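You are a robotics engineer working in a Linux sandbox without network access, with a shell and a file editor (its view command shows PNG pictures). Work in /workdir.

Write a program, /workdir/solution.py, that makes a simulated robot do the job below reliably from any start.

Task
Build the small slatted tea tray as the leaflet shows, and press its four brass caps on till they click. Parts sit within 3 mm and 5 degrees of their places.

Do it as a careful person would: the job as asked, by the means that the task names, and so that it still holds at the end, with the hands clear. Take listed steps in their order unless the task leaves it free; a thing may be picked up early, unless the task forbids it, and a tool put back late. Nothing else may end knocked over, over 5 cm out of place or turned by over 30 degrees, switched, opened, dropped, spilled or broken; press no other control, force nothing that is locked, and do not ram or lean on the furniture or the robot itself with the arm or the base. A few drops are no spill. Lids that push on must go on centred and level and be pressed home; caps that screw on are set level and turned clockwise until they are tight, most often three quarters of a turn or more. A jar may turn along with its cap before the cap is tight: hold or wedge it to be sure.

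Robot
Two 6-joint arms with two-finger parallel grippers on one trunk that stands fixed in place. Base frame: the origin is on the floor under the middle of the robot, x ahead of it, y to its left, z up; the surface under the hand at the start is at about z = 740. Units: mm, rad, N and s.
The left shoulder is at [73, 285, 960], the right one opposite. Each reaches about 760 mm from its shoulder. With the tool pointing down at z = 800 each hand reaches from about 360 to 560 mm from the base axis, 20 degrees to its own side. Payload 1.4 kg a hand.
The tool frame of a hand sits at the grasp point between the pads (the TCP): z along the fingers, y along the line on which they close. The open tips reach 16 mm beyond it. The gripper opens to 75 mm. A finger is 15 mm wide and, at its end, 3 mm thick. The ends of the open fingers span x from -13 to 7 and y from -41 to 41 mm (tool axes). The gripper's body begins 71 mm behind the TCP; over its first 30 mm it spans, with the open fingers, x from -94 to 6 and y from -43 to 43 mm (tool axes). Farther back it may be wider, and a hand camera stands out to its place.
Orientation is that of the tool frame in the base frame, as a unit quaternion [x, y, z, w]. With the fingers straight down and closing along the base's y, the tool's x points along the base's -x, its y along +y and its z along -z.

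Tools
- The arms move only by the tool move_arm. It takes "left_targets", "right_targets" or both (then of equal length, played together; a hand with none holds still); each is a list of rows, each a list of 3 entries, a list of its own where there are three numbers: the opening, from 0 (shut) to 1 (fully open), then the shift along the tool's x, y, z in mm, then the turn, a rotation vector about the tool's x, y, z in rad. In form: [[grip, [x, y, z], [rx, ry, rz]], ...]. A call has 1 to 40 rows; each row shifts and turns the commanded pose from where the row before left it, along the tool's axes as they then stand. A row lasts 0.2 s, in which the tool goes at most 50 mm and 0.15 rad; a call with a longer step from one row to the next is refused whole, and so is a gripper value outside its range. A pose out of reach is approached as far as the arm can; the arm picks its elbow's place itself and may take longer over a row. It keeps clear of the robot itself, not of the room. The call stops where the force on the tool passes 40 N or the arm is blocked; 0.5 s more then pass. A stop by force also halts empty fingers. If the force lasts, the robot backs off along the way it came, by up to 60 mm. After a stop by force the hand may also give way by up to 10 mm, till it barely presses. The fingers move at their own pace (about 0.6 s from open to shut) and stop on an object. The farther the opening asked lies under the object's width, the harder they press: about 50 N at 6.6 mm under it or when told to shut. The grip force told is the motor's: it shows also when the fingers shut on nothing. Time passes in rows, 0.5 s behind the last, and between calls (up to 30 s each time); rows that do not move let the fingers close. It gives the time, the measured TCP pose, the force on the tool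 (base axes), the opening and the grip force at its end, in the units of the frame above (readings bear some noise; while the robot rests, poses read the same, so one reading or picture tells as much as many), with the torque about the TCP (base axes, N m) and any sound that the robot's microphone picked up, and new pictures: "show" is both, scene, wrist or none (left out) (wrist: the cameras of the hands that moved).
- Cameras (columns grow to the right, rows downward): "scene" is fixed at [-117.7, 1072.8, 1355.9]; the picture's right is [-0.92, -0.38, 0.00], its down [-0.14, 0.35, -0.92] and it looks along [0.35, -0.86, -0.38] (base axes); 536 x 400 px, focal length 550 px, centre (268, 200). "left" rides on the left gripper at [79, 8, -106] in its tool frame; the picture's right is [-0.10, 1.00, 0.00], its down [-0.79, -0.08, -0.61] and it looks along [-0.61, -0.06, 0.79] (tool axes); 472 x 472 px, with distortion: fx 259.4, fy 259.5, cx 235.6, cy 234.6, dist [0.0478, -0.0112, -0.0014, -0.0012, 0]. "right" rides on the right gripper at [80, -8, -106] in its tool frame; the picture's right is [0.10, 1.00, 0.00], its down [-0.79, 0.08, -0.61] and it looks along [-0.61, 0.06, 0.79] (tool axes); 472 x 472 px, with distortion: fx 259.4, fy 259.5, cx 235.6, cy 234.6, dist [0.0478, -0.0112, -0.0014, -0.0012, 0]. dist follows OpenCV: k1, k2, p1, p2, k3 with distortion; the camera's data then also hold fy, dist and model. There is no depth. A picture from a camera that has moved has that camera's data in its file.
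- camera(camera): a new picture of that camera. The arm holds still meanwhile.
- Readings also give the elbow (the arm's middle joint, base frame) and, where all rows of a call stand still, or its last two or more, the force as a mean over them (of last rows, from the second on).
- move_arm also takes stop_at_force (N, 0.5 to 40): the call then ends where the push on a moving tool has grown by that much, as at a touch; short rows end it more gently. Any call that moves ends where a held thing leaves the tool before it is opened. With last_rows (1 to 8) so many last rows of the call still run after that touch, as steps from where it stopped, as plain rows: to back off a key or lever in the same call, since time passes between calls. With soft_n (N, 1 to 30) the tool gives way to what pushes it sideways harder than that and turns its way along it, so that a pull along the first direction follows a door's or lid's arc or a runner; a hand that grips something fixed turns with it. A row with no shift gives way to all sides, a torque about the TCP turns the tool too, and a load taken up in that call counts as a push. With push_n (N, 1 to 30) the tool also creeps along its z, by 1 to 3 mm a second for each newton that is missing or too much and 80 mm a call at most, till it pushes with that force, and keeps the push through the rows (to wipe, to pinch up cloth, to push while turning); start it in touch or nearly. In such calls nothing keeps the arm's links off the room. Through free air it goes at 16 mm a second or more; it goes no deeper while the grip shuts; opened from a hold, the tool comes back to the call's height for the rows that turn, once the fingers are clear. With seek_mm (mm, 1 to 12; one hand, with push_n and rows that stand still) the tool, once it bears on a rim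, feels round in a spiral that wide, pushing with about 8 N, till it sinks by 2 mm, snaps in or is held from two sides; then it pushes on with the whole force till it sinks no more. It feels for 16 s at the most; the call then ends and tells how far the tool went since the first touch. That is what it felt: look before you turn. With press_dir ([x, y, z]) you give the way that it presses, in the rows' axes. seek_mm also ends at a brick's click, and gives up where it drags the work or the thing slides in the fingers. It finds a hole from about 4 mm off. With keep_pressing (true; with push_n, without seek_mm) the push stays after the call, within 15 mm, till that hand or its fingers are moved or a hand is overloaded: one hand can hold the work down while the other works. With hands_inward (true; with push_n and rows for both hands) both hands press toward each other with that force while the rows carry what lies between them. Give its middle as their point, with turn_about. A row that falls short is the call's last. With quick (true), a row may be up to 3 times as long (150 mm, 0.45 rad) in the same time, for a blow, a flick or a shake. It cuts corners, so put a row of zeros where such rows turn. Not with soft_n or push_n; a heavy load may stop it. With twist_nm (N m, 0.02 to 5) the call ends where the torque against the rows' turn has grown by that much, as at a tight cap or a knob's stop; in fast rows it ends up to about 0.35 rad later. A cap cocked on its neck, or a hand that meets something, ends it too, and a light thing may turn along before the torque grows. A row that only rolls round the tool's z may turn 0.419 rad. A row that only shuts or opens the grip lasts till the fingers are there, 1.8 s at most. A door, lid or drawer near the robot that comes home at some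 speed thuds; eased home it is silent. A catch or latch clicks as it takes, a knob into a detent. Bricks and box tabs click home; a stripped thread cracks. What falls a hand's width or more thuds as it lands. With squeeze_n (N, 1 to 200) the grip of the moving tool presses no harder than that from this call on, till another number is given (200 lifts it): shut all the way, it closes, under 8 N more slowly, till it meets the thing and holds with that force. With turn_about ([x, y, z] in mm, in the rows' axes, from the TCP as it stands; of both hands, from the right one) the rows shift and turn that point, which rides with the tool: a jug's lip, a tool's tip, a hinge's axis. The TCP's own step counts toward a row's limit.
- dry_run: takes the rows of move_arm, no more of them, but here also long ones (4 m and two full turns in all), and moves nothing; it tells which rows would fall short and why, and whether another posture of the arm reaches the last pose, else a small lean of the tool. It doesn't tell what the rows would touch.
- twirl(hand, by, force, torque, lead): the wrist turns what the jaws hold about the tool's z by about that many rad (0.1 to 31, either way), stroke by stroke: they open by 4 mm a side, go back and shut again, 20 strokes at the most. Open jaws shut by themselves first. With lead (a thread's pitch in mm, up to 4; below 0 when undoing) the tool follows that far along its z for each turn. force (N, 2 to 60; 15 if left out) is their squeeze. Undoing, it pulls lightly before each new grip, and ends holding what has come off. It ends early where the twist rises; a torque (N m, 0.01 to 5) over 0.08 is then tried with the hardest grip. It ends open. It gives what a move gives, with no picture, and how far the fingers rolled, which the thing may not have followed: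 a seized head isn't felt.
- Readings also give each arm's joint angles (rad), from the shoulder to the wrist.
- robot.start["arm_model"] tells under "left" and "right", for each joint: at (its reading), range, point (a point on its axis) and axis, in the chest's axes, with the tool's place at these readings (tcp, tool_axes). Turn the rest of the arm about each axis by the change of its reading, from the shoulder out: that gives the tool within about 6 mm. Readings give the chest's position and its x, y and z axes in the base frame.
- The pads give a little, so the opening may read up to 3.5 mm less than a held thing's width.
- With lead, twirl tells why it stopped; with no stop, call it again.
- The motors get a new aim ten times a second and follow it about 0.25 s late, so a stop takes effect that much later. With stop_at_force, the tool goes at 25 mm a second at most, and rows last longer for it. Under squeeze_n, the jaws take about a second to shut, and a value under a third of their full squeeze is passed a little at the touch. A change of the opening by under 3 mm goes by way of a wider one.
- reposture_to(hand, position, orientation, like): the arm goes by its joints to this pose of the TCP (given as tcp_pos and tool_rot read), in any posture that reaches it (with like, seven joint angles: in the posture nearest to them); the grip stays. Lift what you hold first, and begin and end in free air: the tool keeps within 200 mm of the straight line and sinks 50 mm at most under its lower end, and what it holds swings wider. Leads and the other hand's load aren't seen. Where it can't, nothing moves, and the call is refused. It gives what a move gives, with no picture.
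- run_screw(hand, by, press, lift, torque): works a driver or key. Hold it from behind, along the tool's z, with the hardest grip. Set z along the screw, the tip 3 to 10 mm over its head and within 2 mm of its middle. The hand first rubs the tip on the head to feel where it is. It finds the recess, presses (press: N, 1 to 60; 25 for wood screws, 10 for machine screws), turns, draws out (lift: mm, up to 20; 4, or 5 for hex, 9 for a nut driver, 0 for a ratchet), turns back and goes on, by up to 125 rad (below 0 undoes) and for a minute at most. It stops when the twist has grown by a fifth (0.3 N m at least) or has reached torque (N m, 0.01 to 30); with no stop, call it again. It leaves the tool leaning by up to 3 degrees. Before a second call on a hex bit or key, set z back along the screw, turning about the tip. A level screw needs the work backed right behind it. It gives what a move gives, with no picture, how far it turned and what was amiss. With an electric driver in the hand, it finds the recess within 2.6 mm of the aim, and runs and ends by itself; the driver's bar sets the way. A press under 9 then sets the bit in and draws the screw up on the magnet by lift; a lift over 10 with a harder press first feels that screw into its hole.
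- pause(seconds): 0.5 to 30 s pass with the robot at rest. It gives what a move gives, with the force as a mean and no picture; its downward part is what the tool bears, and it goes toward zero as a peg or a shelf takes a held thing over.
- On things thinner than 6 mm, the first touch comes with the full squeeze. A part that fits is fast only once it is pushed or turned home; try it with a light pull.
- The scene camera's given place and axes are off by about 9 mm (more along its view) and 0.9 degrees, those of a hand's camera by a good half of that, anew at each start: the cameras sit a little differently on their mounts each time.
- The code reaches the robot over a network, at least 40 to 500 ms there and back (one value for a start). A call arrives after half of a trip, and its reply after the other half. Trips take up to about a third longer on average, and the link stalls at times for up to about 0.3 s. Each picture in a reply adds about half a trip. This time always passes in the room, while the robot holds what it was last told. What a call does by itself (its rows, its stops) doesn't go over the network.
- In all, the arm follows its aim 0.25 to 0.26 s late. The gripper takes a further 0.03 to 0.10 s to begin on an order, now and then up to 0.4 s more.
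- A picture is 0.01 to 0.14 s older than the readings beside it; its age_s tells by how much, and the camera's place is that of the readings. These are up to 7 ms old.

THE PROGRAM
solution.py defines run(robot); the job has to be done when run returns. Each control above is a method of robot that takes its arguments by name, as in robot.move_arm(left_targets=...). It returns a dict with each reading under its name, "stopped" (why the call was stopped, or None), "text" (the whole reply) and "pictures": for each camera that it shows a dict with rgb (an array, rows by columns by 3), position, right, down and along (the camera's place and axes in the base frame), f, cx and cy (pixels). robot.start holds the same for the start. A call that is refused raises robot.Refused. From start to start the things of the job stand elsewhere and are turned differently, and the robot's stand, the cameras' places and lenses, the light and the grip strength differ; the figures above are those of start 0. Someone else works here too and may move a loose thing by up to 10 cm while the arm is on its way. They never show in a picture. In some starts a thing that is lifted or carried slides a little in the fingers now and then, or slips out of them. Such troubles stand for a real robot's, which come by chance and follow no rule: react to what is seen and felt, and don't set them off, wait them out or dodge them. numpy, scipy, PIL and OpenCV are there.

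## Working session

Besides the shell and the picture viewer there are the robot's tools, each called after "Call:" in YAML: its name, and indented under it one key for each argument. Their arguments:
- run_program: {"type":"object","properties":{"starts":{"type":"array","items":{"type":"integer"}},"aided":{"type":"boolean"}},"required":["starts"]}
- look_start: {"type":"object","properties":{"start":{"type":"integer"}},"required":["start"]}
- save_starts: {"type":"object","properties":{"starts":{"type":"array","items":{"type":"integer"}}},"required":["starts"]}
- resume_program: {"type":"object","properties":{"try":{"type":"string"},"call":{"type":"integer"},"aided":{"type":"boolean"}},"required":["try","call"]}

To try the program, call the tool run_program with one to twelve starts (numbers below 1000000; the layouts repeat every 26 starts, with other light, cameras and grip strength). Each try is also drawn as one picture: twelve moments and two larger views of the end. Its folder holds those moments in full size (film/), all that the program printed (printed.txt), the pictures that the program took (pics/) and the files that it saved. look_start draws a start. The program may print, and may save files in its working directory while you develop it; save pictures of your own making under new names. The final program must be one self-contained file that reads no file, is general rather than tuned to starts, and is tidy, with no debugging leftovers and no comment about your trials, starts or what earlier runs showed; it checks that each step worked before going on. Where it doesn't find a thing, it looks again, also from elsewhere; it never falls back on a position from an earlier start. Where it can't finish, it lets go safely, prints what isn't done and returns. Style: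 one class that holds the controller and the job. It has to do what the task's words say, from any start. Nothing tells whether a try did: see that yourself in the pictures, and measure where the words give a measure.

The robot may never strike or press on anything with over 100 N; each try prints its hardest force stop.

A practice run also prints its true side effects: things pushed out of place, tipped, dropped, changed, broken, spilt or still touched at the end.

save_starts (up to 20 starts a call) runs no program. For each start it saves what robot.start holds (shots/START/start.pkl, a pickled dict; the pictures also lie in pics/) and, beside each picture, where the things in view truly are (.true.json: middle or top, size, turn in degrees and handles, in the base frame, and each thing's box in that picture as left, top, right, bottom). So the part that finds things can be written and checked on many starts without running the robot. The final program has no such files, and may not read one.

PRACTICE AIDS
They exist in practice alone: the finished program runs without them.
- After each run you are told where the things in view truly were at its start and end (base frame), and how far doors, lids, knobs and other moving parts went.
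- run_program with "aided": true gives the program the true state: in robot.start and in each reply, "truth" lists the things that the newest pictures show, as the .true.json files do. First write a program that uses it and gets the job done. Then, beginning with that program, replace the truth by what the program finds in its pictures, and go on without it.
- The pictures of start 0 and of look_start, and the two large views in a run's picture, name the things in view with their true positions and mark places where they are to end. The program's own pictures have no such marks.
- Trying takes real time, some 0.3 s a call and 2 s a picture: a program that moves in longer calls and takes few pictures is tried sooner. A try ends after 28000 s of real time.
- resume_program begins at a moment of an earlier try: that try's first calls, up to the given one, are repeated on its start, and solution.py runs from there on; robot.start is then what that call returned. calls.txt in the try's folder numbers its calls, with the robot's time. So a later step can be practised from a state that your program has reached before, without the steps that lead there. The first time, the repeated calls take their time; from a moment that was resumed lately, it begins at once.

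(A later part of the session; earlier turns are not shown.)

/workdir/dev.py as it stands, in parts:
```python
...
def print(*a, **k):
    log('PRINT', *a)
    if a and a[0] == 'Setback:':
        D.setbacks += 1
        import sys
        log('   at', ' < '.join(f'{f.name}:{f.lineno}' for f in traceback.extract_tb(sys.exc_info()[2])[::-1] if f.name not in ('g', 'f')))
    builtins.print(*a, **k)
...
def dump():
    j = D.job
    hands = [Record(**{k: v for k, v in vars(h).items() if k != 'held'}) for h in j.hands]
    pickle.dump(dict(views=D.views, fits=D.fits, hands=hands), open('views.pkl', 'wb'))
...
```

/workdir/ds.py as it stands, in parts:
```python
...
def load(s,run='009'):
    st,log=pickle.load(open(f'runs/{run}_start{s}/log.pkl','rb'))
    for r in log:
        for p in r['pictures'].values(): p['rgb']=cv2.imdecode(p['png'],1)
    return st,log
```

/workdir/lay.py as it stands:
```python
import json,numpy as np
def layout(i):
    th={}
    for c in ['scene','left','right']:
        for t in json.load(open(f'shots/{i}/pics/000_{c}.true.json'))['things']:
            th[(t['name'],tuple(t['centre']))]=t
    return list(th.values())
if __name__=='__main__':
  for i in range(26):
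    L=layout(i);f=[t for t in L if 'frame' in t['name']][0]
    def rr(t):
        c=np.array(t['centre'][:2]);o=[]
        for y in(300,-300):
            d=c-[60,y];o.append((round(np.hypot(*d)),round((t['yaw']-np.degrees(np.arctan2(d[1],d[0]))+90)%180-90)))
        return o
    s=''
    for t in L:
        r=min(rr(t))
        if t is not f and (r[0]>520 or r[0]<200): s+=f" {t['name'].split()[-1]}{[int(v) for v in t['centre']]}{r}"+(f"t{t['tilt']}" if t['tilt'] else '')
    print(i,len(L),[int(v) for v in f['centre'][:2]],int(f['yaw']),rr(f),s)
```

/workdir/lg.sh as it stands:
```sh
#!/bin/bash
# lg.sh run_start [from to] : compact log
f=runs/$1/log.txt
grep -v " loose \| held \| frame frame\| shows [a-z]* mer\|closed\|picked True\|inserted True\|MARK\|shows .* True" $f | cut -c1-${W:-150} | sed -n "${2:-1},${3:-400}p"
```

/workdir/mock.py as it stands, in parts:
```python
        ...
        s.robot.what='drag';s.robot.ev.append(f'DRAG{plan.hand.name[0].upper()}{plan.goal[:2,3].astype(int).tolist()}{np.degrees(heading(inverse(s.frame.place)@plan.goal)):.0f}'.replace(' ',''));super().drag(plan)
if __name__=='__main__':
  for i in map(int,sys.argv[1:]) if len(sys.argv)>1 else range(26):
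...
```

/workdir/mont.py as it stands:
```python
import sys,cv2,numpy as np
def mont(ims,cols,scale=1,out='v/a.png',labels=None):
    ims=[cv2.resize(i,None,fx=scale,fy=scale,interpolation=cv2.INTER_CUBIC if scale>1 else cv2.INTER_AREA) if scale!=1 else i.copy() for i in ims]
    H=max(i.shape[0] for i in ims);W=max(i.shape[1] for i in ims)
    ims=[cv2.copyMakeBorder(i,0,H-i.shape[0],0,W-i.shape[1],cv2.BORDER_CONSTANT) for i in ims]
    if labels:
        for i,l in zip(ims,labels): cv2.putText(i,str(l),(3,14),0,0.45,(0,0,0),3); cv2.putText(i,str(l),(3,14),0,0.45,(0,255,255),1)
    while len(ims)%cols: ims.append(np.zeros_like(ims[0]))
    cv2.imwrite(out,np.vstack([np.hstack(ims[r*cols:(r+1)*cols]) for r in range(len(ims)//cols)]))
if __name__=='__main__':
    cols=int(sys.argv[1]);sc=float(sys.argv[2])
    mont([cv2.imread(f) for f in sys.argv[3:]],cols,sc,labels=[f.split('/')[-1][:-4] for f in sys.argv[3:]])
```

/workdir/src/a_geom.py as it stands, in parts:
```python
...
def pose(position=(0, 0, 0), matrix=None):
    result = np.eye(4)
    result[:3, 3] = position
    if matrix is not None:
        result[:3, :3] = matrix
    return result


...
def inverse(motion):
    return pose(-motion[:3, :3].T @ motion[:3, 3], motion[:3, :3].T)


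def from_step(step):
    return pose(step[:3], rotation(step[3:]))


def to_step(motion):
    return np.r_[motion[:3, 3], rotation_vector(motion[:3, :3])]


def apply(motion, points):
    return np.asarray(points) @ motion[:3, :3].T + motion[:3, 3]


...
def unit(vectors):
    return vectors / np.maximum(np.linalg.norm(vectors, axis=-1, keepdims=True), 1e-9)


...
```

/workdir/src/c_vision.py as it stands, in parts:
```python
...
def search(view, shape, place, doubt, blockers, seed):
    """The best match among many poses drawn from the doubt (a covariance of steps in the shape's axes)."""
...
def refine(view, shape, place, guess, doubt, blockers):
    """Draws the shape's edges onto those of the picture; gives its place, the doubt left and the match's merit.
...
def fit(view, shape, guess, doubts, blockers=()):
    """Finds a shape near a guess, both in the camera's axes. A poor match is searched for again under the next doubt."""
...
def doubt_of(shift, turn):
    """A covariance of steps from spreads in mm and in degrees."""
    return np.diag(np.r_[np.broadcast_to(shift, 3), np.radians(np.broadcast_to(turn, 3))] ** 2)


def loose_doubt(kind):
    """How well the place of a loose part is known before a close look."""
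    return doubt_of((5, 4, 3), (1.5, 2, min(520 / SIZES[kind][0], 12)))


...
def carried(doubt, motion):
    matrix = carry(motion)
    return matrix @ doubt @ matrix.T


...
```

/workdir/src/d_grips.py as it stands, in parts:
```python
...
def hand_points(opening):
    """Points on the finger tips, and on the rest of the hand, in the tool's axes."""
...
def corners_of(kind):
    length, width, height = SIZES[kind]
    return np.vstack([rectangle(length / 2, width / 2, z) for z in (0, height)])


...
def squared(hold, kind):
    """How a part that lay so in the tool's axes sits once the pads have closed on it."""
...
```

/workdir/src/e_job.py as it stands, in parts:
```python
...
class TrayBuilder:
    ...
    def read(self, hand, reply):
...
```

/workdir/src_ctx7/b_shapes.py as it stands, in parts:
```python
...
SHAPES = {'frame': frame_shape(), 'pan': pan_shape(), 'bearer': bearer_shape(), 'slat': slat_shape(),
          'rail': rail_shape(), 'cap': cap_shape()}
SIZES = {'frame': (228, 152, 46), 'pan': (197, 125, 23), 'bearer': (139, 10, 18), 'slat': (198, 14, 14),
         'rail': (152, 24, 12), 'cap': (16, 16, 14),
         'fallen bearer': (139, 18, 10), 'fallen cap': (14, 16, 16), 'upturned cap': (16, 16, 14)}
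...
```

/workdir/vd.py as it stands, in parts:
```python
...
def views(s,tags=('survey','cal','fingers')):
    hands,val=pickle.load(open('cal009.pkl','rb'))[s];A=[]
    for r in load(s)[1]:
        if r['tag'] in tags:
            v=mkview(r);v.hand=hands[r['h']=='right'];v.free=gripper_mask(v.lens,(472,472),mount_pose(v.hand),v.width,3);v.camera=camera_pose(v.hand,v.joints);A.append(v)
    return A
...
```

```bash
cd /workdir; cat > t42.py <<'E'
exec(open('off.py').read());import re
o=pickle.load(open('runs/027_start7/body.pkl','rb'))
S=[]
for n,a,b,t,_ in o:
    m=re.search(r"fall short: row 8 \(row 8: the arm would meet the robot's body; short by ([\d.]+)",t)
    if m: S.append((n,pose(X*float(m[1]))@b))
def gap(p): return (p[:,0]-165+2*np.maximum(abs(p[:,2]-845)-25,0))
P0=np.vstack(hand_points(30));rows=[]
for n,T in S:
    g=gap(apply(T,P0));i=g.argmin();rows.append((g[i],n,*T[:3,3],*P0[i],*apply(T,P0[i]),*T[:3,2]))
rows=np.array(rows);rows=rows[abs(rows[:,3])<400];rows=rows[np.argsort(-rows[:,0])]
np.set_printoptions(precision=1)
print(len(rows),np.percentile(rows[:,0],[0,5,25,50,75,90,100]));print(rows[:25])
tips=rows[rows[:,7]>-20];print(len(tips));print(tips[:30])
E
python3 t42.py
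```

```text
254 [-135.   -83.6  -22.9   -5.8    3.5    9.9   63.5]
[[  63.5    0.   316.  -201.7  753.8    6.   -50.  -130.   228.5 -172.1  858.3    0.6   -0.5   -0.6]
 [  63.3    1.   320.   228.9  752.4    6.   -50.  -130.   228.3  165.1  835.8    0.7    0.1   -0.7]
 [  63.     1.   317.   164.1  752.3    6.    50.  -130.   228.   172.8  859.3    0.6    0.3   -0.7]
 [  62.2    0.   318.     4.   752.5    6.   -50.  -130.   227.2  -74.2  823.8    0.6    0.3   -0.7]
 [  61.9    1.   215.  -305.4  899.5    5.    16.5   14.3  202.6 -312.3  882.2    0.2   -0.7   -0.7]
 [  60.5    0.   248.   369.   882.7   96.    30.   -93.   117.4  370.8  924.     0.4   -0.2   -0.9]
 [  57.4    1.   260.  -326.   874.4   96.    30.   -93.   136.6 -280.6  912.9    0.3   -0.5   -0.8]
 [  55.8    1.   314.   120.6  753.9    6.    50.  -130.   220.8  143.3  855.1    0.6    0.2   -0.8]
 [  51.1    1.   212.  -275.1  896.4    5.    16.5   14.3  204.4 -270.6  875.9    0.5   -0.1   -0.9]
 [  34.3    1.   227.  -229.   837.9   96.   -30.   -93.   117.  -264.9  911.2    0.1    0.4   -0.9]
 [  32.3    0.   321.   397.7  783.6  110.   -30.  -111.   178.   333.3  810.4    0.7   -0.1   -0.7]
 [  25.7    0.   235.   240.6  864.3   96.   -30.   -93.   110.3  207.2  910.2    0.3    0.3   -0.9]
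 [  21.1    0.   162.   302.6  899.8    5.    16.5   14.3  155.6  318.4  885.2   -0.3   -0.1   -1. ]
 [  21.     1.   243.  -330.9  856.2    6.    50.   -71.   186.  -265.9  866.1    0.4   -0.7   -0.6]
 [  19.4    0.   165.   326.7  782.6    6.   -31.   -36.   178.4  296.2  817.    -0.5   -0.    -0.8]
 [  19.     1.   166.  -216.8  782.6    6.    42.   -61.   184.  -163.2  830.7   -0.5   -0.2   -0.8]
 [  18.2    0.   191.   296.5  794.3  -30.    20.   -14.   180.2  324.6  818.5   -0.6   -0.    -0.8]
 [  18.     1.   234.  -256.3  860.8   96.    30.   -93.   111.9 -299.2  905.6    0.4    0.1   -0.9]
 [  16.6    0.   182.   300.7  773.2  -49.   -25.   -36.   181.6  265.5  828.7   -0.7   -0.    -0.7]
 [  15.1    0.   191.   294.7  795.   -30.   -20.   -14.   180.1  277.1  827.7   -0.6   -0.2   -0.8]
 [  14.5    1.   224.  -194.7  774.7  -94.    50.   -71.   164.1 -148.   877.7   -0.4   -0.    -0.9]
 [  14.2    0.   177.   242.9  778.2    6.   -31.   -36.   179.2  234.   825.2   -0.6   -0.2   -0.8]
 [  13.2    1.   202.  -171.6  848.2   96.    30.   -93.   101.8 -243.2  908.2    0.1    0.4   -0.9]
 [  10.5    1.   194.  -293.5  843.5    6.    31.   -36.   175.5 -252.1  858.7   -0.1   -0.6   -0.8]
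 [  10.     1.   185.  -178.4  781.2    6.   -31.   -36.   175.  -181.4  828.    -0.5   -0.    -0.9]]
65
[[  61.9    1.   215.  -305.4  899.5    5.    16.5   14.3  202.6 -312.3  882.2    0.2   -0.7   -0.7]
 [  51.1    1.   212.  -275.1  896.4    5.    16.5   14.3  204.4 -270.6  875.9    0.5   -0.1   -0.9]
 [  21.1    0.   162.   302.6  899.8    5.    16.5   14.3  155.6  318.4  885.2   -0.3   -0.1   -1. ]
 [  18.2    0.   191.   296.5  794.3  -30.    20.   -14.   180.2  324.6  818.5   -0.6   -0.    -0.8]
 [  15.1    0.   191.   294.7  795.   -30.   -20.   -14.   180.1  277.1  827.7   -0.6   -0.2   -0.8]
 [   9.1    1.   197.  -311.8  854.7  -18.    18.     0.   174.1 -309.6  865.6   -0.4   -0.6   -0.7]
 [   8.7    1.   191.    81.8  809.2    6.    20.     0.   173.7   77.6  820.1   -0.5    0.5   -0.7]
 [   7.8    1.   187.  -383.5  809.7    6.    20.     0.   170.5 -374.6  818.8   -0.4    0.1   -0.9]
 [   7.5    1.   179.  -274.3  827.     6.    22.5  -14.   172.5 -248.   825.8   -0.3   -0.6   -0.7]
 [   7.2    1.   191.  -315.6  812.8    6.   -20.     0.   171.6 -318.9  819.7   -0.4    0.4   -0.9]
 [   6.9    0.   179.    23.1  821.9    6.    22.5  -14.   171.9   49.2  824.8   -0.3   -0.5   -0.8]
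 [   6.1    1.   187.   -72.4  812.8    6.    20.     0.   171.1  -61.5  820.8   -0.5   -0.    -0.9]
 [   5.9    0.   188.   196.2  820.4    6.   -20.     0.   170.9  187.6  828.8   -0.5    0.    -0.9]
 [   5.9    1.   152.  -313.9  897.6    5.    16.5   14.3  147.5 -298.8  881.7   -0.4   -0.1   -0.9]
 [   5.2    0.   169.   349.1  890.     5.   -16.5   14.3  164.3  335.3  873.     0.4   -0.    -0.9]
 [   4.7    1.   191.  -191.6  830.9   -8.4   16.5   11.4  169.7 -187.2  830.4   -0.5    0.    -0.9]
 [   4.6    1.   191.   -89.8  830.8    5.   -16.5   14.3  169.6  -89.4  824.3   -0.4    0.2   -0.9]
 [   4.5    1.   191.  -300.8  836.2    5.   -16.5   14.3  169.5 -298.4  830.4   -0.4    0.4   -0.8]
 [   4.4    1.   183.  -227.4  819.9    6.    20.     0.   169.1 -211.8  819.9   -0.3   -0.3   -0.9]
 [   4.3    0.   191.   128.7  837.1    5.    16.5   14.3  169.3  131.2  832.1   -0.4    0.1   -0.9]
 [   4.2    0.   191.   321.   850.9  -30.    20.   -14.   169.2  349.8  864.8   -0.5   -0.5   -0.7]
 [   3.6    0.   199.  -160.6  850.8  -30.   -20.   -14.   168.6 -183.2  858.8    0.3   -0.1   -1. ]
 [   3.6    1.   190.    -5.9  852.4    5.   -16.5   14.3  168.6   -9.   846.7   -0.5    0.4   -0.8]
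 [   3.3    0.   190.    47.   839.7   -8.4  -16.5   11.4  168.3   47.7  839.9   -0.5   -0.3   -0.8]
 [   2.6    1.   185.    65.4  830.7    6.    20.     0.   167.6   75.2  836.9   -0.2    0.3   -0.9]
 [   2.6    1.   184.  -206.3  821.4    5.   -16.5   14.3  166.8 -220.6  819.6   -0.4   -0.4   -0.8]
 [   2.4    0.   174.   -66.3  839.7    5.   -16.5   14.3  167.4  -86.3  832.    -0.1   -0.3   -0.9]
 [   2.3    1.   183.   -57.4  865.4    5.   -16.5   14.3  167.3  -69.5  855.    -0.2   -0.    -1. ]
 [   2.2    1.   179.  -317.   858.9    5.   -16.5   14.3  167.2 -324.1  841.2   -0.2    0.5   -0.8]
 [   2.2    0.   181.    -1.7  837.5    5.    16.5   14.3  167.2    1.4  820.1   -0.5   -0.7   -0.6]]
```

```bash
cd /workdir; W=190 ./lg.sh 028_start17 | grep -v "shows\|release at\|INSERT" | head -90
```

```text
[50 143s] STOCK pan[645, -262, 746]:0.92 slat[632, 273, 749]:1.07 slat[546, 274, 749]:1.06 slat[377, 106, 738]:1.05 cap[735, -92, 742]:1.00 slat[425, 82, 741]:0.98 slat[460, 274, 748]:0.97 s
[50 143s] frame [598.8  17.3 740.2] 89.0
[54 181s] IDENTIFY cap [387.2 -58.1 740.4] 0.0 | err [1.2 2.  0.4]
[54 181s] GRASP cap left cost 3.5 direct False at [387.2 -58.1 740.4] tool [ 0.   0.  19.1] lean 0.0 side 0.0
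[62 203s] PUT DOWN cap
[67 215s] GRASP slat left cost 3.5 direct False at [377.3 106.2 738. ] tool [25.  -0.  21.3] lean 0.0 side 0.0
[75 231s] PUT DOWN slat
[84 263s] IDENTIFY cap [494.7  34.8 739.6] 0.0 | err [ 1.6  1.9 -0.4]
[84 263s] GRASP cap left cost 3.9 direct False at [494.7  34.8 739.6] tool [-2.  -2.  18.2] lean 18.0 side 0.0
[94 292s] PUT DOWN cap
[100 308s] PRINT Setback: no hand can take a slat to its seat
[100 308s]    at plan:1584 < fetch:1867 < bring_frame_near:1885 < build:1909
[101 313s] LOOK ROUND
[120 373s] STOCK pan[638, -266, 743]:0.90 slat[632, 272, 747]:1.07 slat[546, 274, 748]:1.07 slat[456, 425, 739]:1.05 slat[502, 273, 749]:1.02 slat[425, 82, 742]:0.97 cap[733, -93, 741]:0.97 
[120 373s] frame [598.7  17.3 739.7] 88.9
[120 373s] PRINT Setback: no hand can take a slat to its seat
[120 373s]    at plan:1584 < fetch:1867 < bring_frame_near:1885 < build:1909
[121 390s] LOOK ROUND
[140 451s] STOCK pan[638, -261, 747]:0.88 slat[632, 273, 747]:1.07 slat[545, 274, 747]:1.06 slat[456, 425, 740]:1.05 slat[502, 274, 748]:1.02 slat[426, 83, 742]:0.99 rail[453, -459, 739]:0.9
[140 451s] frame [598.   17.7 738.5] 89.0
[140 451s] PRINT Setback: no hand can take a slat to its seat
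[140 451s]    at plan:1584 < fetch:1867 < bring_frame_near:1885 < build:1909
[141 468s] LOOK ROUND
[160 529s] STOCK pan[638, -266, 743]:0.92 slat[632, 273, 748]:1.07 slat[457, 425, 740]:1.06 slat[545, 273, 748]:1.04 slat[502, 273, 748]:1.04 slat[426, 82, 741]:0.99 rail[453, -460, 739]:0.9
[160 529s] frame [598.5  17.3 739.7] 89.0
[160 529s] GRASP slat right cost 4.3 direct False at [426.   82.2 741.5] tool [-27.8   0.   22.1] lean -18.0 side 0.0
[168 557s] PUT DOWN slat
[174 569s] DRAG to [424.8  19.7 739.7] 94.0
[174 569s] GRASP frame right cost 0.0 direct None at [598.5  17.3 739.7] tool [-33.7  70.   45.1] lean -24.0 side 0.0
[185 596s] GRASP pan right cost 2.9 direct True at [ 638.  -266.5  742.8] tool [ 0.   3.7 23.1] lean -24.0 side 0.0
[204 636s]   enter pan #0 shift [ 2.8 -4.7] depth 0.8 F [1. 1. 5.]
[211 652s]   enter pan #1 shift [ 0.6 -3.7] depth 2.8 F [-2. -1.  4.]
[218 667s]   enter pan #2 shift [ 0.2 -1.6] depth 1.6 F [-0. -0.  6.]
[225 682s]   enter pan #3 shift [-3.3 -1.9] depth 4.2 F [ 0. -0.  6.]
[230 694s]   enter pan #4 shift [-1.5 -1.4] depth 3.8 F [-1. -0.  6.]
[237 709s]   enter pan #5 shift [-2.3 -3. ] depth 12.1 F [0. 1. 1.]
[241 718s]   v135 med frame mer 0.90 sup 0.86 col 0.77 n 163 moved [ 0.3  2.  -0.7] [0.1 0.  0.3] sd [0.1 0.1 0.1] | err [1.2 2.1 1.1] 
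[242 722s]   v136 med frame mer 0.95 sup 0.93 col 0.83 n 194 moved [ 0.5 -1.1 -1.4] [ 0.3 -0.1 -0.1] sd [0.  0.1 0.1] | err [ 2.4  2.6 -0.3] 
[243 726s]   v137 med frame mer 0.90 sup 0.85 col 0.75 n 78 moved [-0.1  0.2  1.6] [ 0.4 -0.3  0. ] sd [0.2 0.1 0.1] | err [2.2 2.4 1.3] 
[248 748s] IDENTIFY bearer [723.2 142.  745.9] 98.0 | err [ 2.1  3.2 -0.1]
[248 748s] GRASP bearer left cost 9.1 direct True at [723.2 142.  745.9] tool [24.7  7.6 21.2] lean -20.0 side 32.0
[267 794s]   enter bearer #0 shift [ 0.2 -0.6] depth 14.3 F [-3.  0.  1.]
[274 813s] IDENTIFY bearer [788.1 280.4 744.8] 149.0 | err [2.7 3.3 0.8]
[274 813s] GRASP bearer left cost 12.9 direct False at [788.1 280.4 744.8] tool [66.   3.  18.6] lean -40.0 side 16.0
[284 834s] PUT DOWN bearer
[290 844s] GRASP bearer left cost 12.3 direct True at [785.5 282.5 750.6] tool [47.3  7.3 20.7] lean -30.0 side 32.0
[308 886s]   enter bearer #0 shift [-0.4 14.6] depth -0.5 F [-1. -4.  7.]
[313 900s]   enter bearer #1 shift [-1.5  0.5] depth 11.5 F [ 1. -2.  2.]
[316 904s] GRASP slat left cost 0.2 direct True at [456.6 424.9 739.7] tool [26.9 -0.  22. ] lean -12.0 side 0.0
[331 936s]   enter slat #0 shift [-1.7  1.8] depth 15.7 F [-2.  2.  3.]
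[334 940s] GRASP slat left cost 0.0 direct True at [545.  273.5 747.6] tool [-25.    0.   21.3] lean 0.0 side 0.0
[352 982s]   enter slat #0 shift [-0.8  0.8] depth 11.7 F [-2.  0.  3.]
[355 986s] GRASP slat left cost 0.0 direct True at [501.8 273.4 748.1] tool [-25.9   0.   21.7] lean -6.0 side 0.0
[372 1026s]   enter slat #0 shift [-1.6 -0.6] depth 13.6 F [-2.  0.  2.]
[375 1030s] GRASP slat left cost 0.0 direct True at [458.6 273.  748.4] tool [-25.    0.   21.3] lean 0.0 side 0.0
[391 1069s]   enter slat #0 shift [-1.1 -0.4] depth 14.1 F [-4.  2.  3.]
[394 1072s] GRASP slat right cost 0.1 direct True at [ 367.5 -348.3  741.9] tool [-25.9   0.   21.7] lean -6.0 side 0.0
[414 1119s]   enter slat #0 shift [6.3 0.2] depth 9.8 F [-4. -4.  5.]
[421 1134s]   enter slat #1 shift [1.7 0.8] depth 13.4 F [6. 4. 6.]
[424 1138s] GRASP slat left cost 2.0 direct True at [631.5 272.8 747.6] tool [-25.    2.7  20.5] lean 0.0 side -16.0
[443 1184s]   enter slat #0 shift [-0.1 -0.9] depth 10.1 F [-5.  2.  2.]
[446 1188s] GRASP rail right cost 1.6 direct True at [ 453.  -459.5  739.2] tool [-4.5  0.  17.9] lean -30.0 side 0.0
[466 1235s]   enter rail #0 shift [-0.2  0.7] depth 13.7 F [1. 1. 2.]
[469 1238s] GRASP rail right cost 0.2 direct True at [ 484.  -278.4  747. ] tool [ 0.   0.  17.3] lean 0.0 side 0.0
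[486 1274s]   enter rail #0 shift [ 0.1 -0.2] depth 15.2 F [ 0. -0.  0.]
[494 1299s] IDENTIFY cap [359.8 278.2 742. ] 0.0 | err [-1.2  3.2  2. ]
[494 1299s] GRASP cap left cost 0.0 direct True at [359.8 278.2 742. ] tool [ 0.   0.  19.1] lean 0.0 side 0.0
[512 1340s]   enter cap #0 shift [-0.9 -0.9] depth 6.0 F [-1.  1.  3.]
[514 1342s] TEXT heard: snap
[515 1345s]   press True
[522 1368s] IDENTIFY cap [ 382.3 -169.   740. ] -0.0 | err [ 1.5  0.2 -0. ]
[522 1368s] GRASP cap right cost 0.0 direct True at [ 382.3 -169.   740. ] tool [ 0.   0.  19.1] lean 0.0 side 0.0
[537 1405s]   enter cap #0 shift [-0.3 -0.2] depth 5.4 F [ 1. -1.  4.]
[538 1405s] TEXT heard: snap
[539 1408s]   press True
[546 1433s] IDENTIFY cap [360.2 210.  740. ] 0.0 | err [ 0.2  3.  -0. ]
[546 1433s] GRASP cap right cost 1.4 direct True at [360.2 210.  740. ] tool [-2.2 -3.9 19.7] lean -30.0 side 0.0
[567 1486s]   enter cap #0 shift [-0.9  0.8] depth 2.6 F [6. 4. 6.]
[570 1491s]   press False
[577 1507s]   enter cap #1 shift [-0.9 -0.1] depth 2.7 F [-0.  0.  4.]
[580 1512s]   press False
[585 1524s]   enter cap #2 shift [1.2 0. ] depth 2.5 F [1. 0. 5.]
[589 1530s]   press False
[596 1547s]   enter cap #3 shift [-2.7  1.4] depth 2.7 F [3. 2. 7.]
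[600 1553s]   press False
[607 1569s]   enter cap #4 shift [-0.2  1.4] depth 2.7 F [1. 1. 5.]
[611 1576s]   press False
[616 1587s]   enter cap #5 shift [ 0.1 -1.6] depth 3.0 F [4. 2. 6.]
[620 1594s]   press False
[627 1609s]   enter cap #6 shift [4.9 0.2] depth 6.8 F [3. 1. 1.]
```

```bash
cd /workdir; cat > t43.py <<'E'
# per-view measurements (information form) for the picks
exec(open('off.py').read())
DATA=pickle.load(open('picks.pkl','rb'))
def full(l): return Record(lens=l.lens,rgb=cv2.imdecode(l.png,1),free=np.unpackbits(l.free)[:472*472].reshape(472,472)>0,camera=l.camera,layers={})
OUT=[]
for d in DATA:
    shape=SHAPES[d.kind];hold=inverse(d.views[3].tool)@d.old
    # reference places
    j,F=None,None
    ref=[d.start,None,None,None]
    ms=[]
    place=d.start;doubt=loose_doubt(d.kind)
    for i,l in enumerate(d.views):
        v=full(l)
        if i==2: place=l.tool@hold;doubt=doubt_of((2,.4,2),(.6,2,.5))
        if i==3: place=l.tool@hold;doubt=doubt_of((2,.4,2),(.6,2,.5))
        bl=[(inverse(place)@p,SHAPES[k].boxes) for k,p in d.others if k in SHAPES] if i<2 else []
        g=inverse(v.camera)@place
        f=fit(v,shape,g,(doubt,2*doubt),bl)
        m={}
        for sw in (0.01,0.4):
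            SWELL=sw
            tel=np.r_[1,1,1,1-np.abs(shape.axis)];D0=doubt_of((1.5,1.5,1.5),(1,1,1))*np.outer(tel,tel)+1e-9*np.eye(6)
            r=refine(v,shape,f.place,f.place,D0,bl)
            m[sw]=Record(ref=f.place,J=r.knowledge,h=np.linalg.inv(r.doubt)@to_step(inverse(f.place)@r.place),seen=r.seen,merit=r.merit)
        SWELL=0.4
        ms.append(m);place=v.camera@f.place;doubt=f.doubt+doubt_of(1.5,.5)
    OUT.append(Record(**{**vars(d),'views':[Record(camera=l.camera,tool=l.tool,n=l.n,width=l.width) for l in d.views]},ms=ms))
pickle.dump(OUT,open('meas.pkl','wb'))
E
time python3 t43.py
```

```text
real	0m21.663s
user	0m40.776s
sys	0m1.198s
```

```bash
cd /workdir; cat > t44.py <<'E'
exec(open('off.py').read())
DATA=pickle.load(open('meas.pkl','rb'))
def update(place,doubt,cam,m,p,kind):
    ref=cam@m.ref;J=m.J*p.alpha.get(kind,p.alpha['*']);h=m.h*p.alpha.get(kind,p.alpha['*'])
    ray=np.r_[unit(apply(inverse(ref),cam[:3,3])-Z*SIZES[kind][2]/2),0,0,0]
    N=doubt_of(p.lat,p.turn)+p.ray**2*np.outer(ray,ray)
    W=np.linalg.inv(np.eye(6)+J@N);J2,h2=W@J,W@h
    tel=np.r_[1,1,1,1-np.abs(SHAPES[kind].axis)];doubt=doubt*np.outer(tel,tel)+1e-9*np.eye(6)
    x=to_step(inverse(ref)@place);P=np.linalg.inv(doubt)
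    doubt=np.linalg.inv(P+J2);return ref@from_step(doubt@(P@x+h2)),doubt
def support(place,doubt,kind,level,p):
    ends=np.outer([-.48,.48],X)*max(SIZES[kind][0]*(SIZES[kind][0]>20),2);gaps=apply(place,ends)[:,2]-level;up=place[2,:3]
    M=np.c_[[up,up],np.cross(ends,up)];R=p.common**2*np.ones((2,2))+p.single**2*np.eye(2)
    if p.roll:
        M=np.r_[M,[np.r_[0,0,0,1,0,0]]];gaps=np.r_[gaps,place[2,1]];R=np.block([[R,np.zeros((2,1))],[np.zeros((1,2)),np.radians(p.roll)**2*np.ones((1,1))]])
    if kind=='cap':
        M=np.array([np.r_[up,0,0,0],[0,0,0,1,0,0],[0,0,0,0,1,0]]);gaps=np.r_[place[2,3]-level,place[2,1],-place[2,0]];R=np.diag([p.common**2,1e-5,1e-5])
    K=doubt@M.T@np.linalg.inv(M@doubt@M.T+R);return place@from_step(-K@gaps),doubt-K@M@doubt
def est(d,p):
    place,doubt=d.start,loose_doubt(d.kind)
    for i in (0,1):
        place,doubt=update(place,doubt,d.views[i].camera,d.ms[i][p.sw],p,d.kind)
        if i==0: doubt=doubt+carried(doubt_of(p.move,p.moveturn),inverse(place)@d.views[1].camera)
    place,doubt=support(place,doubt,d.kind,d.level,p);loose=place
    hold=inverse(d.close)@place;side=abs(hold[1,2]);h2=squared(hold,d.kind)
    doubt=carried(carried(doubt,hold)*np.outer([1,0,1,0,1,0],[1,0,1,0,1,0])+doubt_of((p.cx+2*side,.4,p.cz+3*side),(.6+10*side,p.cp+2*side,.5)),inverse(h2));hold=h2
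    for i in (2,3)[:p.held]:
        T=d.views[i].tool;place,doubt=update(T@hold,doubt,d.views[i].camera,d.ms[i][p.sw],p,d.kind);hold=inverse(T)@place
    return d.views[3].tool@hold,loose
P0=dict(alpha={'*':1},lat=.1,turn=.1,ray=1,sw=.4,move=.3,moveturn=.05,common=2,single=.4,roll=0,cx=.5,cz=.4,cp=.3,held=2)
def errs(kind,f):
    E=[]
    for d in DATA:
        if d.kind!=kind: continue
        T=f(d);e=apply(T,Z*SIZES[kind][2]/2)-d.true_mid;tool=d.views[3].tool
        fw=unit(-tool[:3,0]*(1,1,0)+tool[:3,2]*(1,1,0));e=[e@fw,e@np.cross(Z,fw),e[2]]
        c=apply(T,corners_of(kind))[:,2];E.append([*e,np.ptp(c)-d.true_range])
    return np.array(E)
def show(name,f):
    s=f'{name:34s}'
    for k in('slat','bearer','rail','cap'):
        E=errs(k,f);s+=f'|{k[0]} '+' '.join(f'{np.sqrt((E[:,i]**2).mean()):.2f}/{abs(E[:,i]).max():.1f}' for i in ((0,2,3) if k!='cap' else (0,2)))+' '
    print(s)
def tr(**k):
    p=Record(**{**P0,**k});show(' '.join(f'{a}={b}' for a,b in k.items()).replace("'",""),lambda d:est(d,p)[0])
if __name__=='__main__':
    show('old',lambda d:d.old);tr()
    for k,vs in dict(alpha=[{'*':.3},{'*':.1}],ray=[0,2,4],sw=[.01],move=[.1,1],common=[.7,1.2,4],single=[.2,1],roll=[.4],cx=[.2,2],cz=[.2,1.5],cp=[.1,1,3],held=[0,1],turn=[.3,1],lat=[.3]).items():
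        for v in vs: tr(**{k:v})
E
python3 t44.py
```

```text
old                               |s 2.10/12.5 1.95/5.4 2.69/9.8 |b 0.81/1.5 1.23/2.5 2.52/6.2 |r 2.09/3.2 0.68/1.1 1.54/1.9 |c 1.53/4.3 1.15/1.8 
                                  |s 1.94/11.4 1.10/2.8 1.25/3.8 |b 1.07/2.5 1.25/2.5 1.69/4.8 |r 1.89/2.9 0.64/0.9 1.10/1.9 |c 1.19/3.2 1.24/2.1 
alpha={*: 0.3}                    |s 1.99/11.7 1.11/3.2 1.22/3.7 |b 1.05/2.4 1.24/2.5 1.28/3.3 |r 1.86/2.8 0.59/0.8 1.20/2.3 |c 1.21/3.2 1.35/2.2 
alpha={*: 0.1}                    |s 2.03/12.0 1.14/3.2 1.28/3.8 |b 1.04/2.3 1.22/2.3 0.96/1.6 |r 1.84/2.7 0.59/0.8 1.24/2.4 |c 1.24/3.4 1.35/2.3 
ray=0                             |s 1.92/11.5 1.33/4.7 1.35/4.0 |b 0.87/1.5 1.21/2.9 1.71/5.1 |r 2.01/3.0 0.67/0.9 1.07/1.8 |c 1.19/3.2 1.24/2.1 
ray=2                             |s 1.91/11.0 1.08/3.1 1.26/3.8 |b 1.13/2.4 1.36/2.7 1.70/4.8 |r 1.76/2.9 0.63/1.0 1.10/1.9 |c 1.19/3.2 1.27/2.1 
ray=4                             |s 1.87/10.1 1.16/4.1 1.26/3.9 |b 1.27/3.3 1.58/3.3 1.70/4.8 |r 1.57/2.8 0.74/1.2 1.10/1.9 |c 1.20/3.2 1.33/2.2 
sw=0.01                           |s 1.98/11.4 1.15/3.2 1.26/3.7 |b 1.04/2.4 1.18/2.4 1.69/4.8 |r 1.90/2.8 0.70/1.1 1.23/1.8 |c 1.31/3.3 1.02/1.7 
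move=0.1                          |s 1.88/11.0 1.08/2.8 1.24/3.8 |b 1.05/2.3 1.32/2.6 1.69/4.8 |r 1.86/2.9 0.62/1.0 1.10/1.8 |c 1.15/2.9 1.38/2.3 
move=1                            |s 1.99/11.7 1.11/3.0 1.27/4.0 |b 1.06/2.5 1.21/2.6 1.69/4.8 |r 1.93/2.8 0.68/1.1 1.10/1.9 |c 1.28/3.5 1.16/1.9 
common=0.7                        |s 1.99/11.6 1.15/3.0 1.26/3.8 |b 1.03/2.0 1.09/2.2 1.70/4.8 |r 1.86/2.8 0.63/0.9 1.12/1.9 |c 1.37/3.6 1.17/1.9 
common=1.2                        |s 1.96/11.5 1.09/2.9 1.26/3.8 |b 1.05/2.3 1.19/2.4 1.69/4.8 |r 1.88/2.9 0.64/0.9 1.10/1.9 |c 1.25/3.3 1.19/2.0 
common=4                          |s 1.94/11.4 1.13/2.8 1.25/3.8 |b 1.08/2.6 1.28/2.6 1.68/4.8 |r 1.90/2.9 0.65/1.0 1.09/1.9 |c 1.17/3.1 1.31/2.2 
single=0.2                        |s 1.95/11.4 1.11/2.9 1.31/4.2 |b 1.11/2.8 1.30/2.6 1.53/4.3 |r 1.88/2.8 0.64/0.9 1.06/1.8 |c 1.19/3.2 1.24/2.1 
single=1                          |s 1.94/11.3 1.11/3.3 1.36/3.3 |b 1.04/2.3 1.21/2.5 1.87/5.4 |r 1.89/2.9 0.65/1.0 1.15/1.9 |c 1.19/3.2 1.24/2.1 
roll=0.4                          |s 1.96/11.5 1.11/2.8 1.29/4.2 |b 1.06/2.5 1.25/2.5 1.69/4.8 |r 1.89/2.9 0.64/0.9 1.05/1.8 |c 1.19/3.2 1.24/2.1 
cx=0.2                            |s 1.96/11.4 1.10/2.8 1.30/3.8 |b 0.96/1.9 1.24/2.6 1.68/4.8 |r 1.74/2.5 0.58/1.0 1.06/1.9 |c 1.28/3.4 1.39/2.2 
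cx=2                              |s 1.95/11.5 1.10/2.8 1.22/3.8 |b 1.15/2.9 1.26/2.5 1.69/4.8 |r 1.99/3.1 0.69/1.1 1.12/1.8 |c 1.11/2.8 1.14/2.1 
cz=0.2                            |s 1.96/11.5 1.07/2.8 1.27/3.8 |b 1.12/2.8 1.26/2.5 1.68/4.8 |r 1.90/2.9 0.65/1.0 1.09/1.8 |c 1.19/3.2 1.23/2.1 
cz=1.5                            |s 1.85/10.9 1.45/6.0 1.17/3.7 |b 0.92/1.8 1.24/2.7 1.70/4.8 |r 1.87/2.7 0.67/1.3 1.13/1.9 |c 1.22/3.4 1.30/2.1 
cp=0.1                            |s 1.96/11.5 1.17/3.5 1.18/3.7 |b 1.06/2.5 1.24/2.5 1.53/3.9 |r 1.89/2.9 0.62/0.9 1.00/1.9 |c 1.19/3.2 1.25/2.1 
cp=1                              |s 1.93/11.3 1.05/2.5 1.79/8.0 |b 1.07/2.5 1.25/2.5 1.86/5.7 |r 1.89/2.9 0.65/1.0 1.17/1.9 |c 1.19/3.1 1.23/2.1 
cp=3                              |s 1.92/11.3 1.08/2.5 2.19/10.2 |b 1.07/2.5 1.25/2.5 1.89/5.8 |r 1.89/2.9 0.66/1.0 1.18/1.9 |c 1.17/3.0 1.20/2.2 
held=0                            |s 2.52/14.2 1.27/5.3 1.19/3.1 |b 1.07/2.0 1.57/4.0 1.49/3.3 |r 1.49/1.9 0.75/1.3 0.86/1.6 |c 1.28/3.1 1.19/2.2 
held=1                            |s 1.81/10.0 1.09/3.1 1.11/3.0 |b 1.02/2.1 1.49/3.0 1.87/5.4 |r 1.85/2.6 0.88/1.7 1.59/2.8 |c 1.24/3.2 1.30/2.1 
turn=0.3                          |s 1.94/11.4 1.07/2.6 1.25/3.8 |b 1.05/2.3 1.23/2.5 1.51/4.0 |r 1.89/2.9 0.67/1.1 1.01/1.9 |c 1.19/3.2 1.24/2.1 
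turn=1                            |s 2.00/11.6 1.16/2.6 1.33/3.8 |b 1.03/2.0 1.19/2.5 0.93/1.8 |r 1.89/2.9 0.68/1.1 0.91/1.9 |c 1.20/3.2 1.23/2.1 
lat=0.3                           |s 2.00/11.7 1.11/3.0 1.25/3.8 |b 0.99/2.1 1.21/2.4 1.71/4.8 |r 1.86/2.8 0.65/0.9 1.11/1.9 |c 1.24/3.3 1.20/2.1 
```

```bash
cd /workdir; cat > t45.py <<'E'
__name__='x';exec(open('t44.py').read())
p=Record(**{**P0,'alpha':{'*':.3},'turn':.7,'cp':.2,'ray':1})
for k in('slat','bearer','rail','cap'):
    E=errs(k,lambda d:est(d,p)[0]);O=errs(k,lambda d:d.old);print(k,'mean',E.mean(0),'sd',E.std(0))
    for d,e,o in zip([d for d in DATA if d.kind==k],E,O):
        if k!='slat' or abs(e[0])>1.5 or abs(e[2])>1.8:
            A=d.views[3].tool;print('  ',d.run,d.views[3].n,e,'old',o,'lean',np.degrees(np.arcsin(d.close[2,:2])).round(),'seen',[round(m[.4].seen) for m in d.ms])
E
python3 t45.py
```

```text
slat mean [ 0.65 -0.04  0.05 -0.03] sd [1.88 0.63 1.06 1.32]
   028_start1 126 [ 0.87 -0.09 -1.91 -0.63] old [-0.74 -0.08  0.7  -1.47] lean [-6. -7.] seen [82, 100, 47, 48]
   028_start5 74 [ 1.55 -0.89  1.06  1.21] old [ 1.96 -0.87 -0.33 -0.7 ] lean [-0. -3.] seen [97, 90, 45, 45]
   028_start5 92 [11.71 -0.09 -2.8  -3.52] old [12.53 -0.08  0.01  2.52] lean [-18.   0.] seen [68, 93, 51, 47]
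   028_start7 73 [ 1.64 -0.22 -1.32  1.75] old [ 0.58 -0.28 -0.41  1.06] lean [-12.   0.] seen [95, 95, 53, 54]
   028_start7 86 [ 2.04 -0.94  0.26 -0.64] old [ 1.21 -0.9   0.95  0.08] lean [-6. -3.] seen [96, 97, 48, 47]
   028_start12 203 [0.8  0.33 1.94 0.08] old [ 0.69  0.09 -1.38 -0.85] lean [-12.  -2.] seen [95, 95, 50, 47]
   028_start17 198 [-0.08 -0.21 -1.84  0.19] old [-0.41 -0.28 -2.2   2.39] lean [ 0. -0.] seen [80, 77, 43, 44]
   028_start24 121 [-1.05  0.94  2.72 -0.05] old [-1.17  0.74 -0.04 -0.1 ] lean [-0. -2.] seen [98, 89, 45, 45]
bearer mean [0.57 0.11 0.58 0.02] sd [0.82 0.46 1.03 0.94]
   028_start1 73 [0.58 0.17 0.27 1.31] old [0.47 0.23 0.36 0.7 ] lean [-6. -2.] seen [121, 141, 99, 99]
   028_start1 88 [0.81 0.61 0.51 0.78] old [0.43 0.61 0.77 0.76] lean [-18.   0.] seen [139, 135, 70, 72]
   028_start3 52 [-0.05 -1.02  1.17 -1.61] old [ 0.26 -0.92  0.99 -1.74] lean [-30.   0.] seen [144, 130, 64, 64]
   028_start3 67 [ 0.39 -0.31  0.64 -0.66] old [-0.04 -0.34  1.38 -0.72] lean [0. 1.] seen [131, 155, 99, 99]
   028_start5 52 [ 1.35  0.87  2.31 -0.44] old [1.51 0.74 1.89 0.47] lean [ 0. -2.] seen [135, 148, 93, 93]
   028_start5 62 [-0.04  0.29 -0.36  0.26] old [-0.08  0.25 -0.27  0.4 ] lean [-6. -2.] seen [140, 149, 95, 96]
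   028_start7 52 [ 1.93  0.48 -1.46 -0.58] old [ 1.3   0.48 -2.09 -6.24] lean [-12.  -0.] seen [139, 147, 94, 91]
   028_start7 67 [1.13 0.2  0.53 0.14] old [1.04 0.21 0.68 0.27] lean [-24.   0.] seen [136, 130, 65, 66]
   028_start12 52 [ 1.08  0.27  2.42 -1.09] old [ 0.96  0.21  2.45 -5.91] lean [ 0. -2.] seen [131, 154, 92, 92]
   028_start12 98 [-0.51 -0.36 -0.27  1.73] old [-0.57 -0.51  0.05  1.71] lean [18. -1.] seen [120, 140, 90, 87]
   028_start18 60 [0.03 0.14 0.22 0.57] old [-0.01  0.14  0.26  0.07] lean [-6. -1.] seen [142, 159, 100, 102]
   028_start24 99 [ 1.63  0.2   0.04 -0.8 ] old [ 1.23  0.34  0.81 -0.64] lean [0. 0.] seen [130, 149, 99, 99]
   028_start24 109 [-0.95 -0.11  1.47  0.67] old [-0.36 -0.08  0.85  0.57] lean [-18.   0.] seen [130, 138, 97, 98]
rail mean [ 1.6   0.11 -0.5  -0.6 ] sd [0.97 0.72 0.38 0.87]
   028_start1 132 [ 0.28  0.06 -0.87  0.03] old [ 1.28 -0.09 -0.43 -1.24] lean [-36.   0.] seen [72, 85, 53, 53]
   028_start17 204 [ 2.61 -0.5  -0.81 -2.05] old [ 2.9  -0.37 -1.11 -1.81] lean [-30.  -1.] seen [77, 88, 59, 57]
   028_start17 210 [ 1.46  1.65  0.18 -1.49] old [ 1.41  1.71 -0.   -1.93] lean [ 0. -1.] seen [89, 91, 54, 54]
   028_start18 114 [ 1.95  0.51 -0.43  0.31] old [ 2.17  0.52 -0.5   1.54] lean [-6. -1.] seen [91, 93, 67, 66]
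   028_start18 120 [ 1.94 -0.13 -0.1  -0.61] old [ 1.93 -0.12  0.39 -1.83] lean [-0.  1.] seen [90, 91, 55, 55]
   028_start24 151 [ 2.81 -0.66 -0.85 -0.83] old [ 3.17 -0.67 -1.01  1.28] lean [-12.   0.] seen [80, 84, 65, 65]
   028_start24 157 [ 0.16 -0.16 -0.59  0.46] old [ 0.12 -0.21 -0.62  0.91] lean [0. 0.] seen [90, 91, 57, 57]
cap mean [0.31 0.08 0.87 0.4 ] sd [1.17 0.97 1.04 0.41]
   028_start1 144 [ 0.58 -0.05  0.3   0.55] old [ 0.48 -0.09  0.42  0.06] lean [-0. -1.] seen [18, 20, 8, 8]
   028_start1 154 [-0.73 -0.65  1.51 -0.84] old [-0.02 -0.56  0.49 -0.88] lean [ 0. -0.] seen [18, 20, 7, 7]
   028_start1 164 [-0.31 -0.66  0.78  0.38] old [ 0.16 -0.57 -0.12  0.1 ] lean [6. 2.] seen [18, 19, 7, 7]
   028_start1 176 [-0.33  1.09  0.2   0.49] old [-0.15  1.09 -0.04  0.06] lean [0. 1.] seen [18, 20, 8, 8]
   028_start17 220 [ 0.56 -0.46  1.76  0.38] old [ 1.09 -0.52  0.85  0.13] lean [ 0. -0.] seen [18, 19, 8, 8]
   028_start17 230 [-0.78  1.08  2.17  0.52] old [-0.38  1.13  1.84  0.02] lean [ 0. -2.] seen [19, 20, 10, 10]
   028_start17 240 [ 3.25  0.79 -1.08  0.41] old [ 4.34  0.84 -1.72  0.13] lean [-29.  -1.] seen [21, 21, 9, 9]
   028_start18 130 [-0.92  0.25  2.19  0.35] old [-0.35  0.21  1.4   0.1 ] lean [0. 1.] seen [19, 20, 8, 8]
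   028_start18 149 [0.92 1.07 1.99 0.61] old [1.07 1.09 1.72 0.14] lean [-0.  0.] seen [18, 20, 8, 8]
   028_start18 159 [ 0.57  1.9  -0.18  0.4 ] old [ 1.11  1.97 -1.26  0.07] lean [ 6. -0.] seen [18, 19, 8, 8]
   028_start18 174 [-0.77  0.74  1.86  0.15] old [-0.46  0.77  1.67  0.09] lean [-24.   0.] seen [20, 21, 10, 10]
   028_start24 175 [ 2.32 -0.71 -0.64  0.75] old [ 2.85 -0.65 -1.01  0.25] lean [-24.   0.] seen [21, 22, 11, 11]
   028_start24 199 [-0.52 -0.4   0.19  1.24] old [ 0.21 -0.27 -0.83  1.15] lean [ 0. -0.] seen [19, 20, 8, 8]
   028_start24 214 [-0.28 -1.5   0.35  0.2 ] old [ 0.25 -1.4  -0.49  0.14] lean [-0.  0.] seen [18, 20, 8, 8]
   028_start24 234 [ 1.06 -1.35  1.62  0.46] old [ 1.94 -1.24  0.97  0.25] lean [-24.   0.] seen [21, 22, 11, 11]
```

```bash
cd /workdir; grep -n "v89 \|v90 \|v91 \|v92 \|v93 \|v94 \|v9[5-9] \|v10[0-3] " runs/028_start5/log.txt | cut -c1-200; python3 mont.py 2 0.6 runs/028_start5/v089.jpg runs/028_start5/v090.jpg runs/028_start5/v091.jpg runs/028_start5/v093.jpg
```

```text
132:[196 534s]   v89 loose slat mer 1.00 sup 1.00 col 1.00 n 70 moved [ -3.7 -15.    0.8] [ 5.5 -0.9 -1.1] sd [0.8 0.1 1.5] | err [-1.2 22.2 -0.1] 
133:[199 539s]   v90 loose slat mer 0.89 sup 0.84 col 0.94 n 93 moved [-0.9  2.3 -4.7] [-0.1  0.2  0.3] sd [0.8 0.1 0.6] | err [-3.6 21.  -4.8] 
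135:[204 547s]   v91 held slat mer 0.93 sup 0.90 col 1.00 n 51 moved [-1.5  0.6  1.8] [ 1.2  0.5 -0.1] sd [0.8 0.1 0.4] | err [-1.1 14.5  2.2] 
138:[205 551s]   v92 held slat mer 0.89 sup 0.83 col 1.00 n 47 moved [ 0.  -0.2  2.5] [-0.   1.6  0.1] sd [0.6 0.2 0.4] | err [11.7  0.6  0.8] 
139:[205 551s]   v92 frame frame mer 0.86 sup 0.79 col 0.97 n 384 moved [-1.  -1.  -1.4] [0.2 0.1 0. ] sd [0.1 0.1 0.1] | err [-0.7  1.7  0.8] 
140:[208 556s]   v93 held slat mer 0.84 sup 0.75 col 1.00 n 47 moved [-0.4  0.  -0.3] [-0.   0.1  0.1] sd [0.4 0.1 0.2] | err [11.4  1.8  1.8] 
141:[208 556s]   v93 frame frame mer 0.85 sup 0.78 col 0.96 n 348 moved [ 0.  -0.8  0.3] [-0.3  0.2 -0. ] sd [0.1 0.  0.1] | err [-0.8  2.3  1.1] 
143:[215 571s]   v94 held slat mer 0.91 sup 0.86 col 0.99 n 46 moved [-1.4  0.1 -1.9] [ 0.   3.7 -0.1] sd [0.4 0.1 0.3] | err [10.9  1.5 -0.1] 
144:[215 571s]   v94 frame frame mer 0.85 sup 0.78 col 0.96 n 354 moved [-0.   0.1 -0.1] [ 0.1 -0.   0.2] sd [0.1 0.  0.1] | err [-0.8  2.2  1. ] 
146:[222 587s]   v95 held slat mer 0.88 sup 0.82 col 0.99 n 48 moved [-1.  -0.1 -1.5] [-0.1  3.3 -0. ] sd [0.4 0.1 0.2] | err [10.5  1.8 -0.5] 
147:[222 587s]   v95 frame frame mer 0.83 sup 0.75 col 0.95 n 355 moved [ 0.2 -0.2 -0.2] [ 0. -0.  0.] sd [0.1 0.  0.1] | err [-1.   2.5  0.8] 
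149:[227 598s]   v96 held slat mer 0.90 sup 0.85 col 0.99 n 46 moved [-1.2 -0.  -1.3] [-0.1  3.  -0.2] sd [0.3 0.1 0.2] | err [10.1  1.8 -0.4] 
150:[227 598s]   v96 frame frame mer 0.81 sup 0.71 col 0.95 n 317 moved [0.1 0.1 0. ] [ 0.  -0.2 -0.2] sd [0.1 0.  0.1] | err [-1.   2.4  0.9] 
152:[232 609s]   v97 held slat mer 0.89 sup 0.83 col 0.98 n 42 moved [-0.1 -0.1 -0.9] [-0.1  4.  -0.1] sd [0.2 0.1 0.2] | err [10.9  1.7 -0.3] 
153:[232 609s]   v97 frame frame mer 0.80 sup 0.71 col 0.94 n 322 moved [ 0.3 -0.1 -0.3] [ 0.  -0.1  0. ] sd [0.1 0.  0.1] | err [-1.2  2.6  0.6] 
155:[237 621s]   v98 held slat mer 0.81 sup 0.71 col 0.92 n 40 moved [-1.2 -0.2 -1.9] [-0.   3.9 -0.2] sd [0.4 0.1 0.2] | err [10.8  1.1 -0.1] 
156:[237 621s]   v98 frame frame mer 0.82 sup 0.73 col 0.96 n 281 moved [0.4 0.6 0.3] [-0.1  0.  -0.4] sd [0.1 0.  0.1] | err [-1.7  2.   0.9] 
158:[242 632s]   v99 held slat mer 0.84 sup 0.77 col 0.94 n 39 moved [-0.6  0.  -1. ] [0.  2.  0.2] sd [0.3 0.1 0.2] | err [ 9.8  1.2 -0.9] 
159:[242 632s]   v99 frame frame mer 0.85 sup 0.77 col 0.95 n 280 moved [-0.3 -0.  -0.1] [-0.   0.1  0.2] sd [0.1 0.  0. ] | err [-1.5  2.   0.8] 
161:[248 646s]   v100 held slat mer 0.94 sup 0.91 col 0.92 n 41 moved [-8.6 -0.  -0.3] [-0.1  1.5 -0.2] sd [0.4 0.1 0.2] | err [1.  1.8 0.2] 
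162:[248 646s]   v100 frame frame mer 0.85 sup 0.77 col 0.93 n 276 moved [ 0.3 -0.7  0.1] [-0.1 -0.1  0.2] sd [0.1 0.  0. ] | err [-1.6  2.8  0.9] 
165:[255 661s]   v101 frame frame mer 0.85 sup 0.78 col 0.94 n 336 moved [-0.9  2.7  0.7] [-0.4 -0.1 -0.4] sd [0.1 0.  0. ] | err [-0.9 -0.3  1.6] 
166:[255 661s]   v101 shows slat mer 0.98 sup 0.96 col 1.00 n 70 moved [-0.1 -0.1  0.5] [0.  0.5 0. ] sd [0.6 0.2 0.3] | err [-0.1  0.2  2.2] 
171:[256 667s]   v102 loose slat mer 0.98 sup 0.97 col 1.00 n 79 moved [1.6 1.4 4.4] [0.6 0.7 0.6] sd [0.6 0.2 0.6] | err [-2.5  3.5  2.7] 
```

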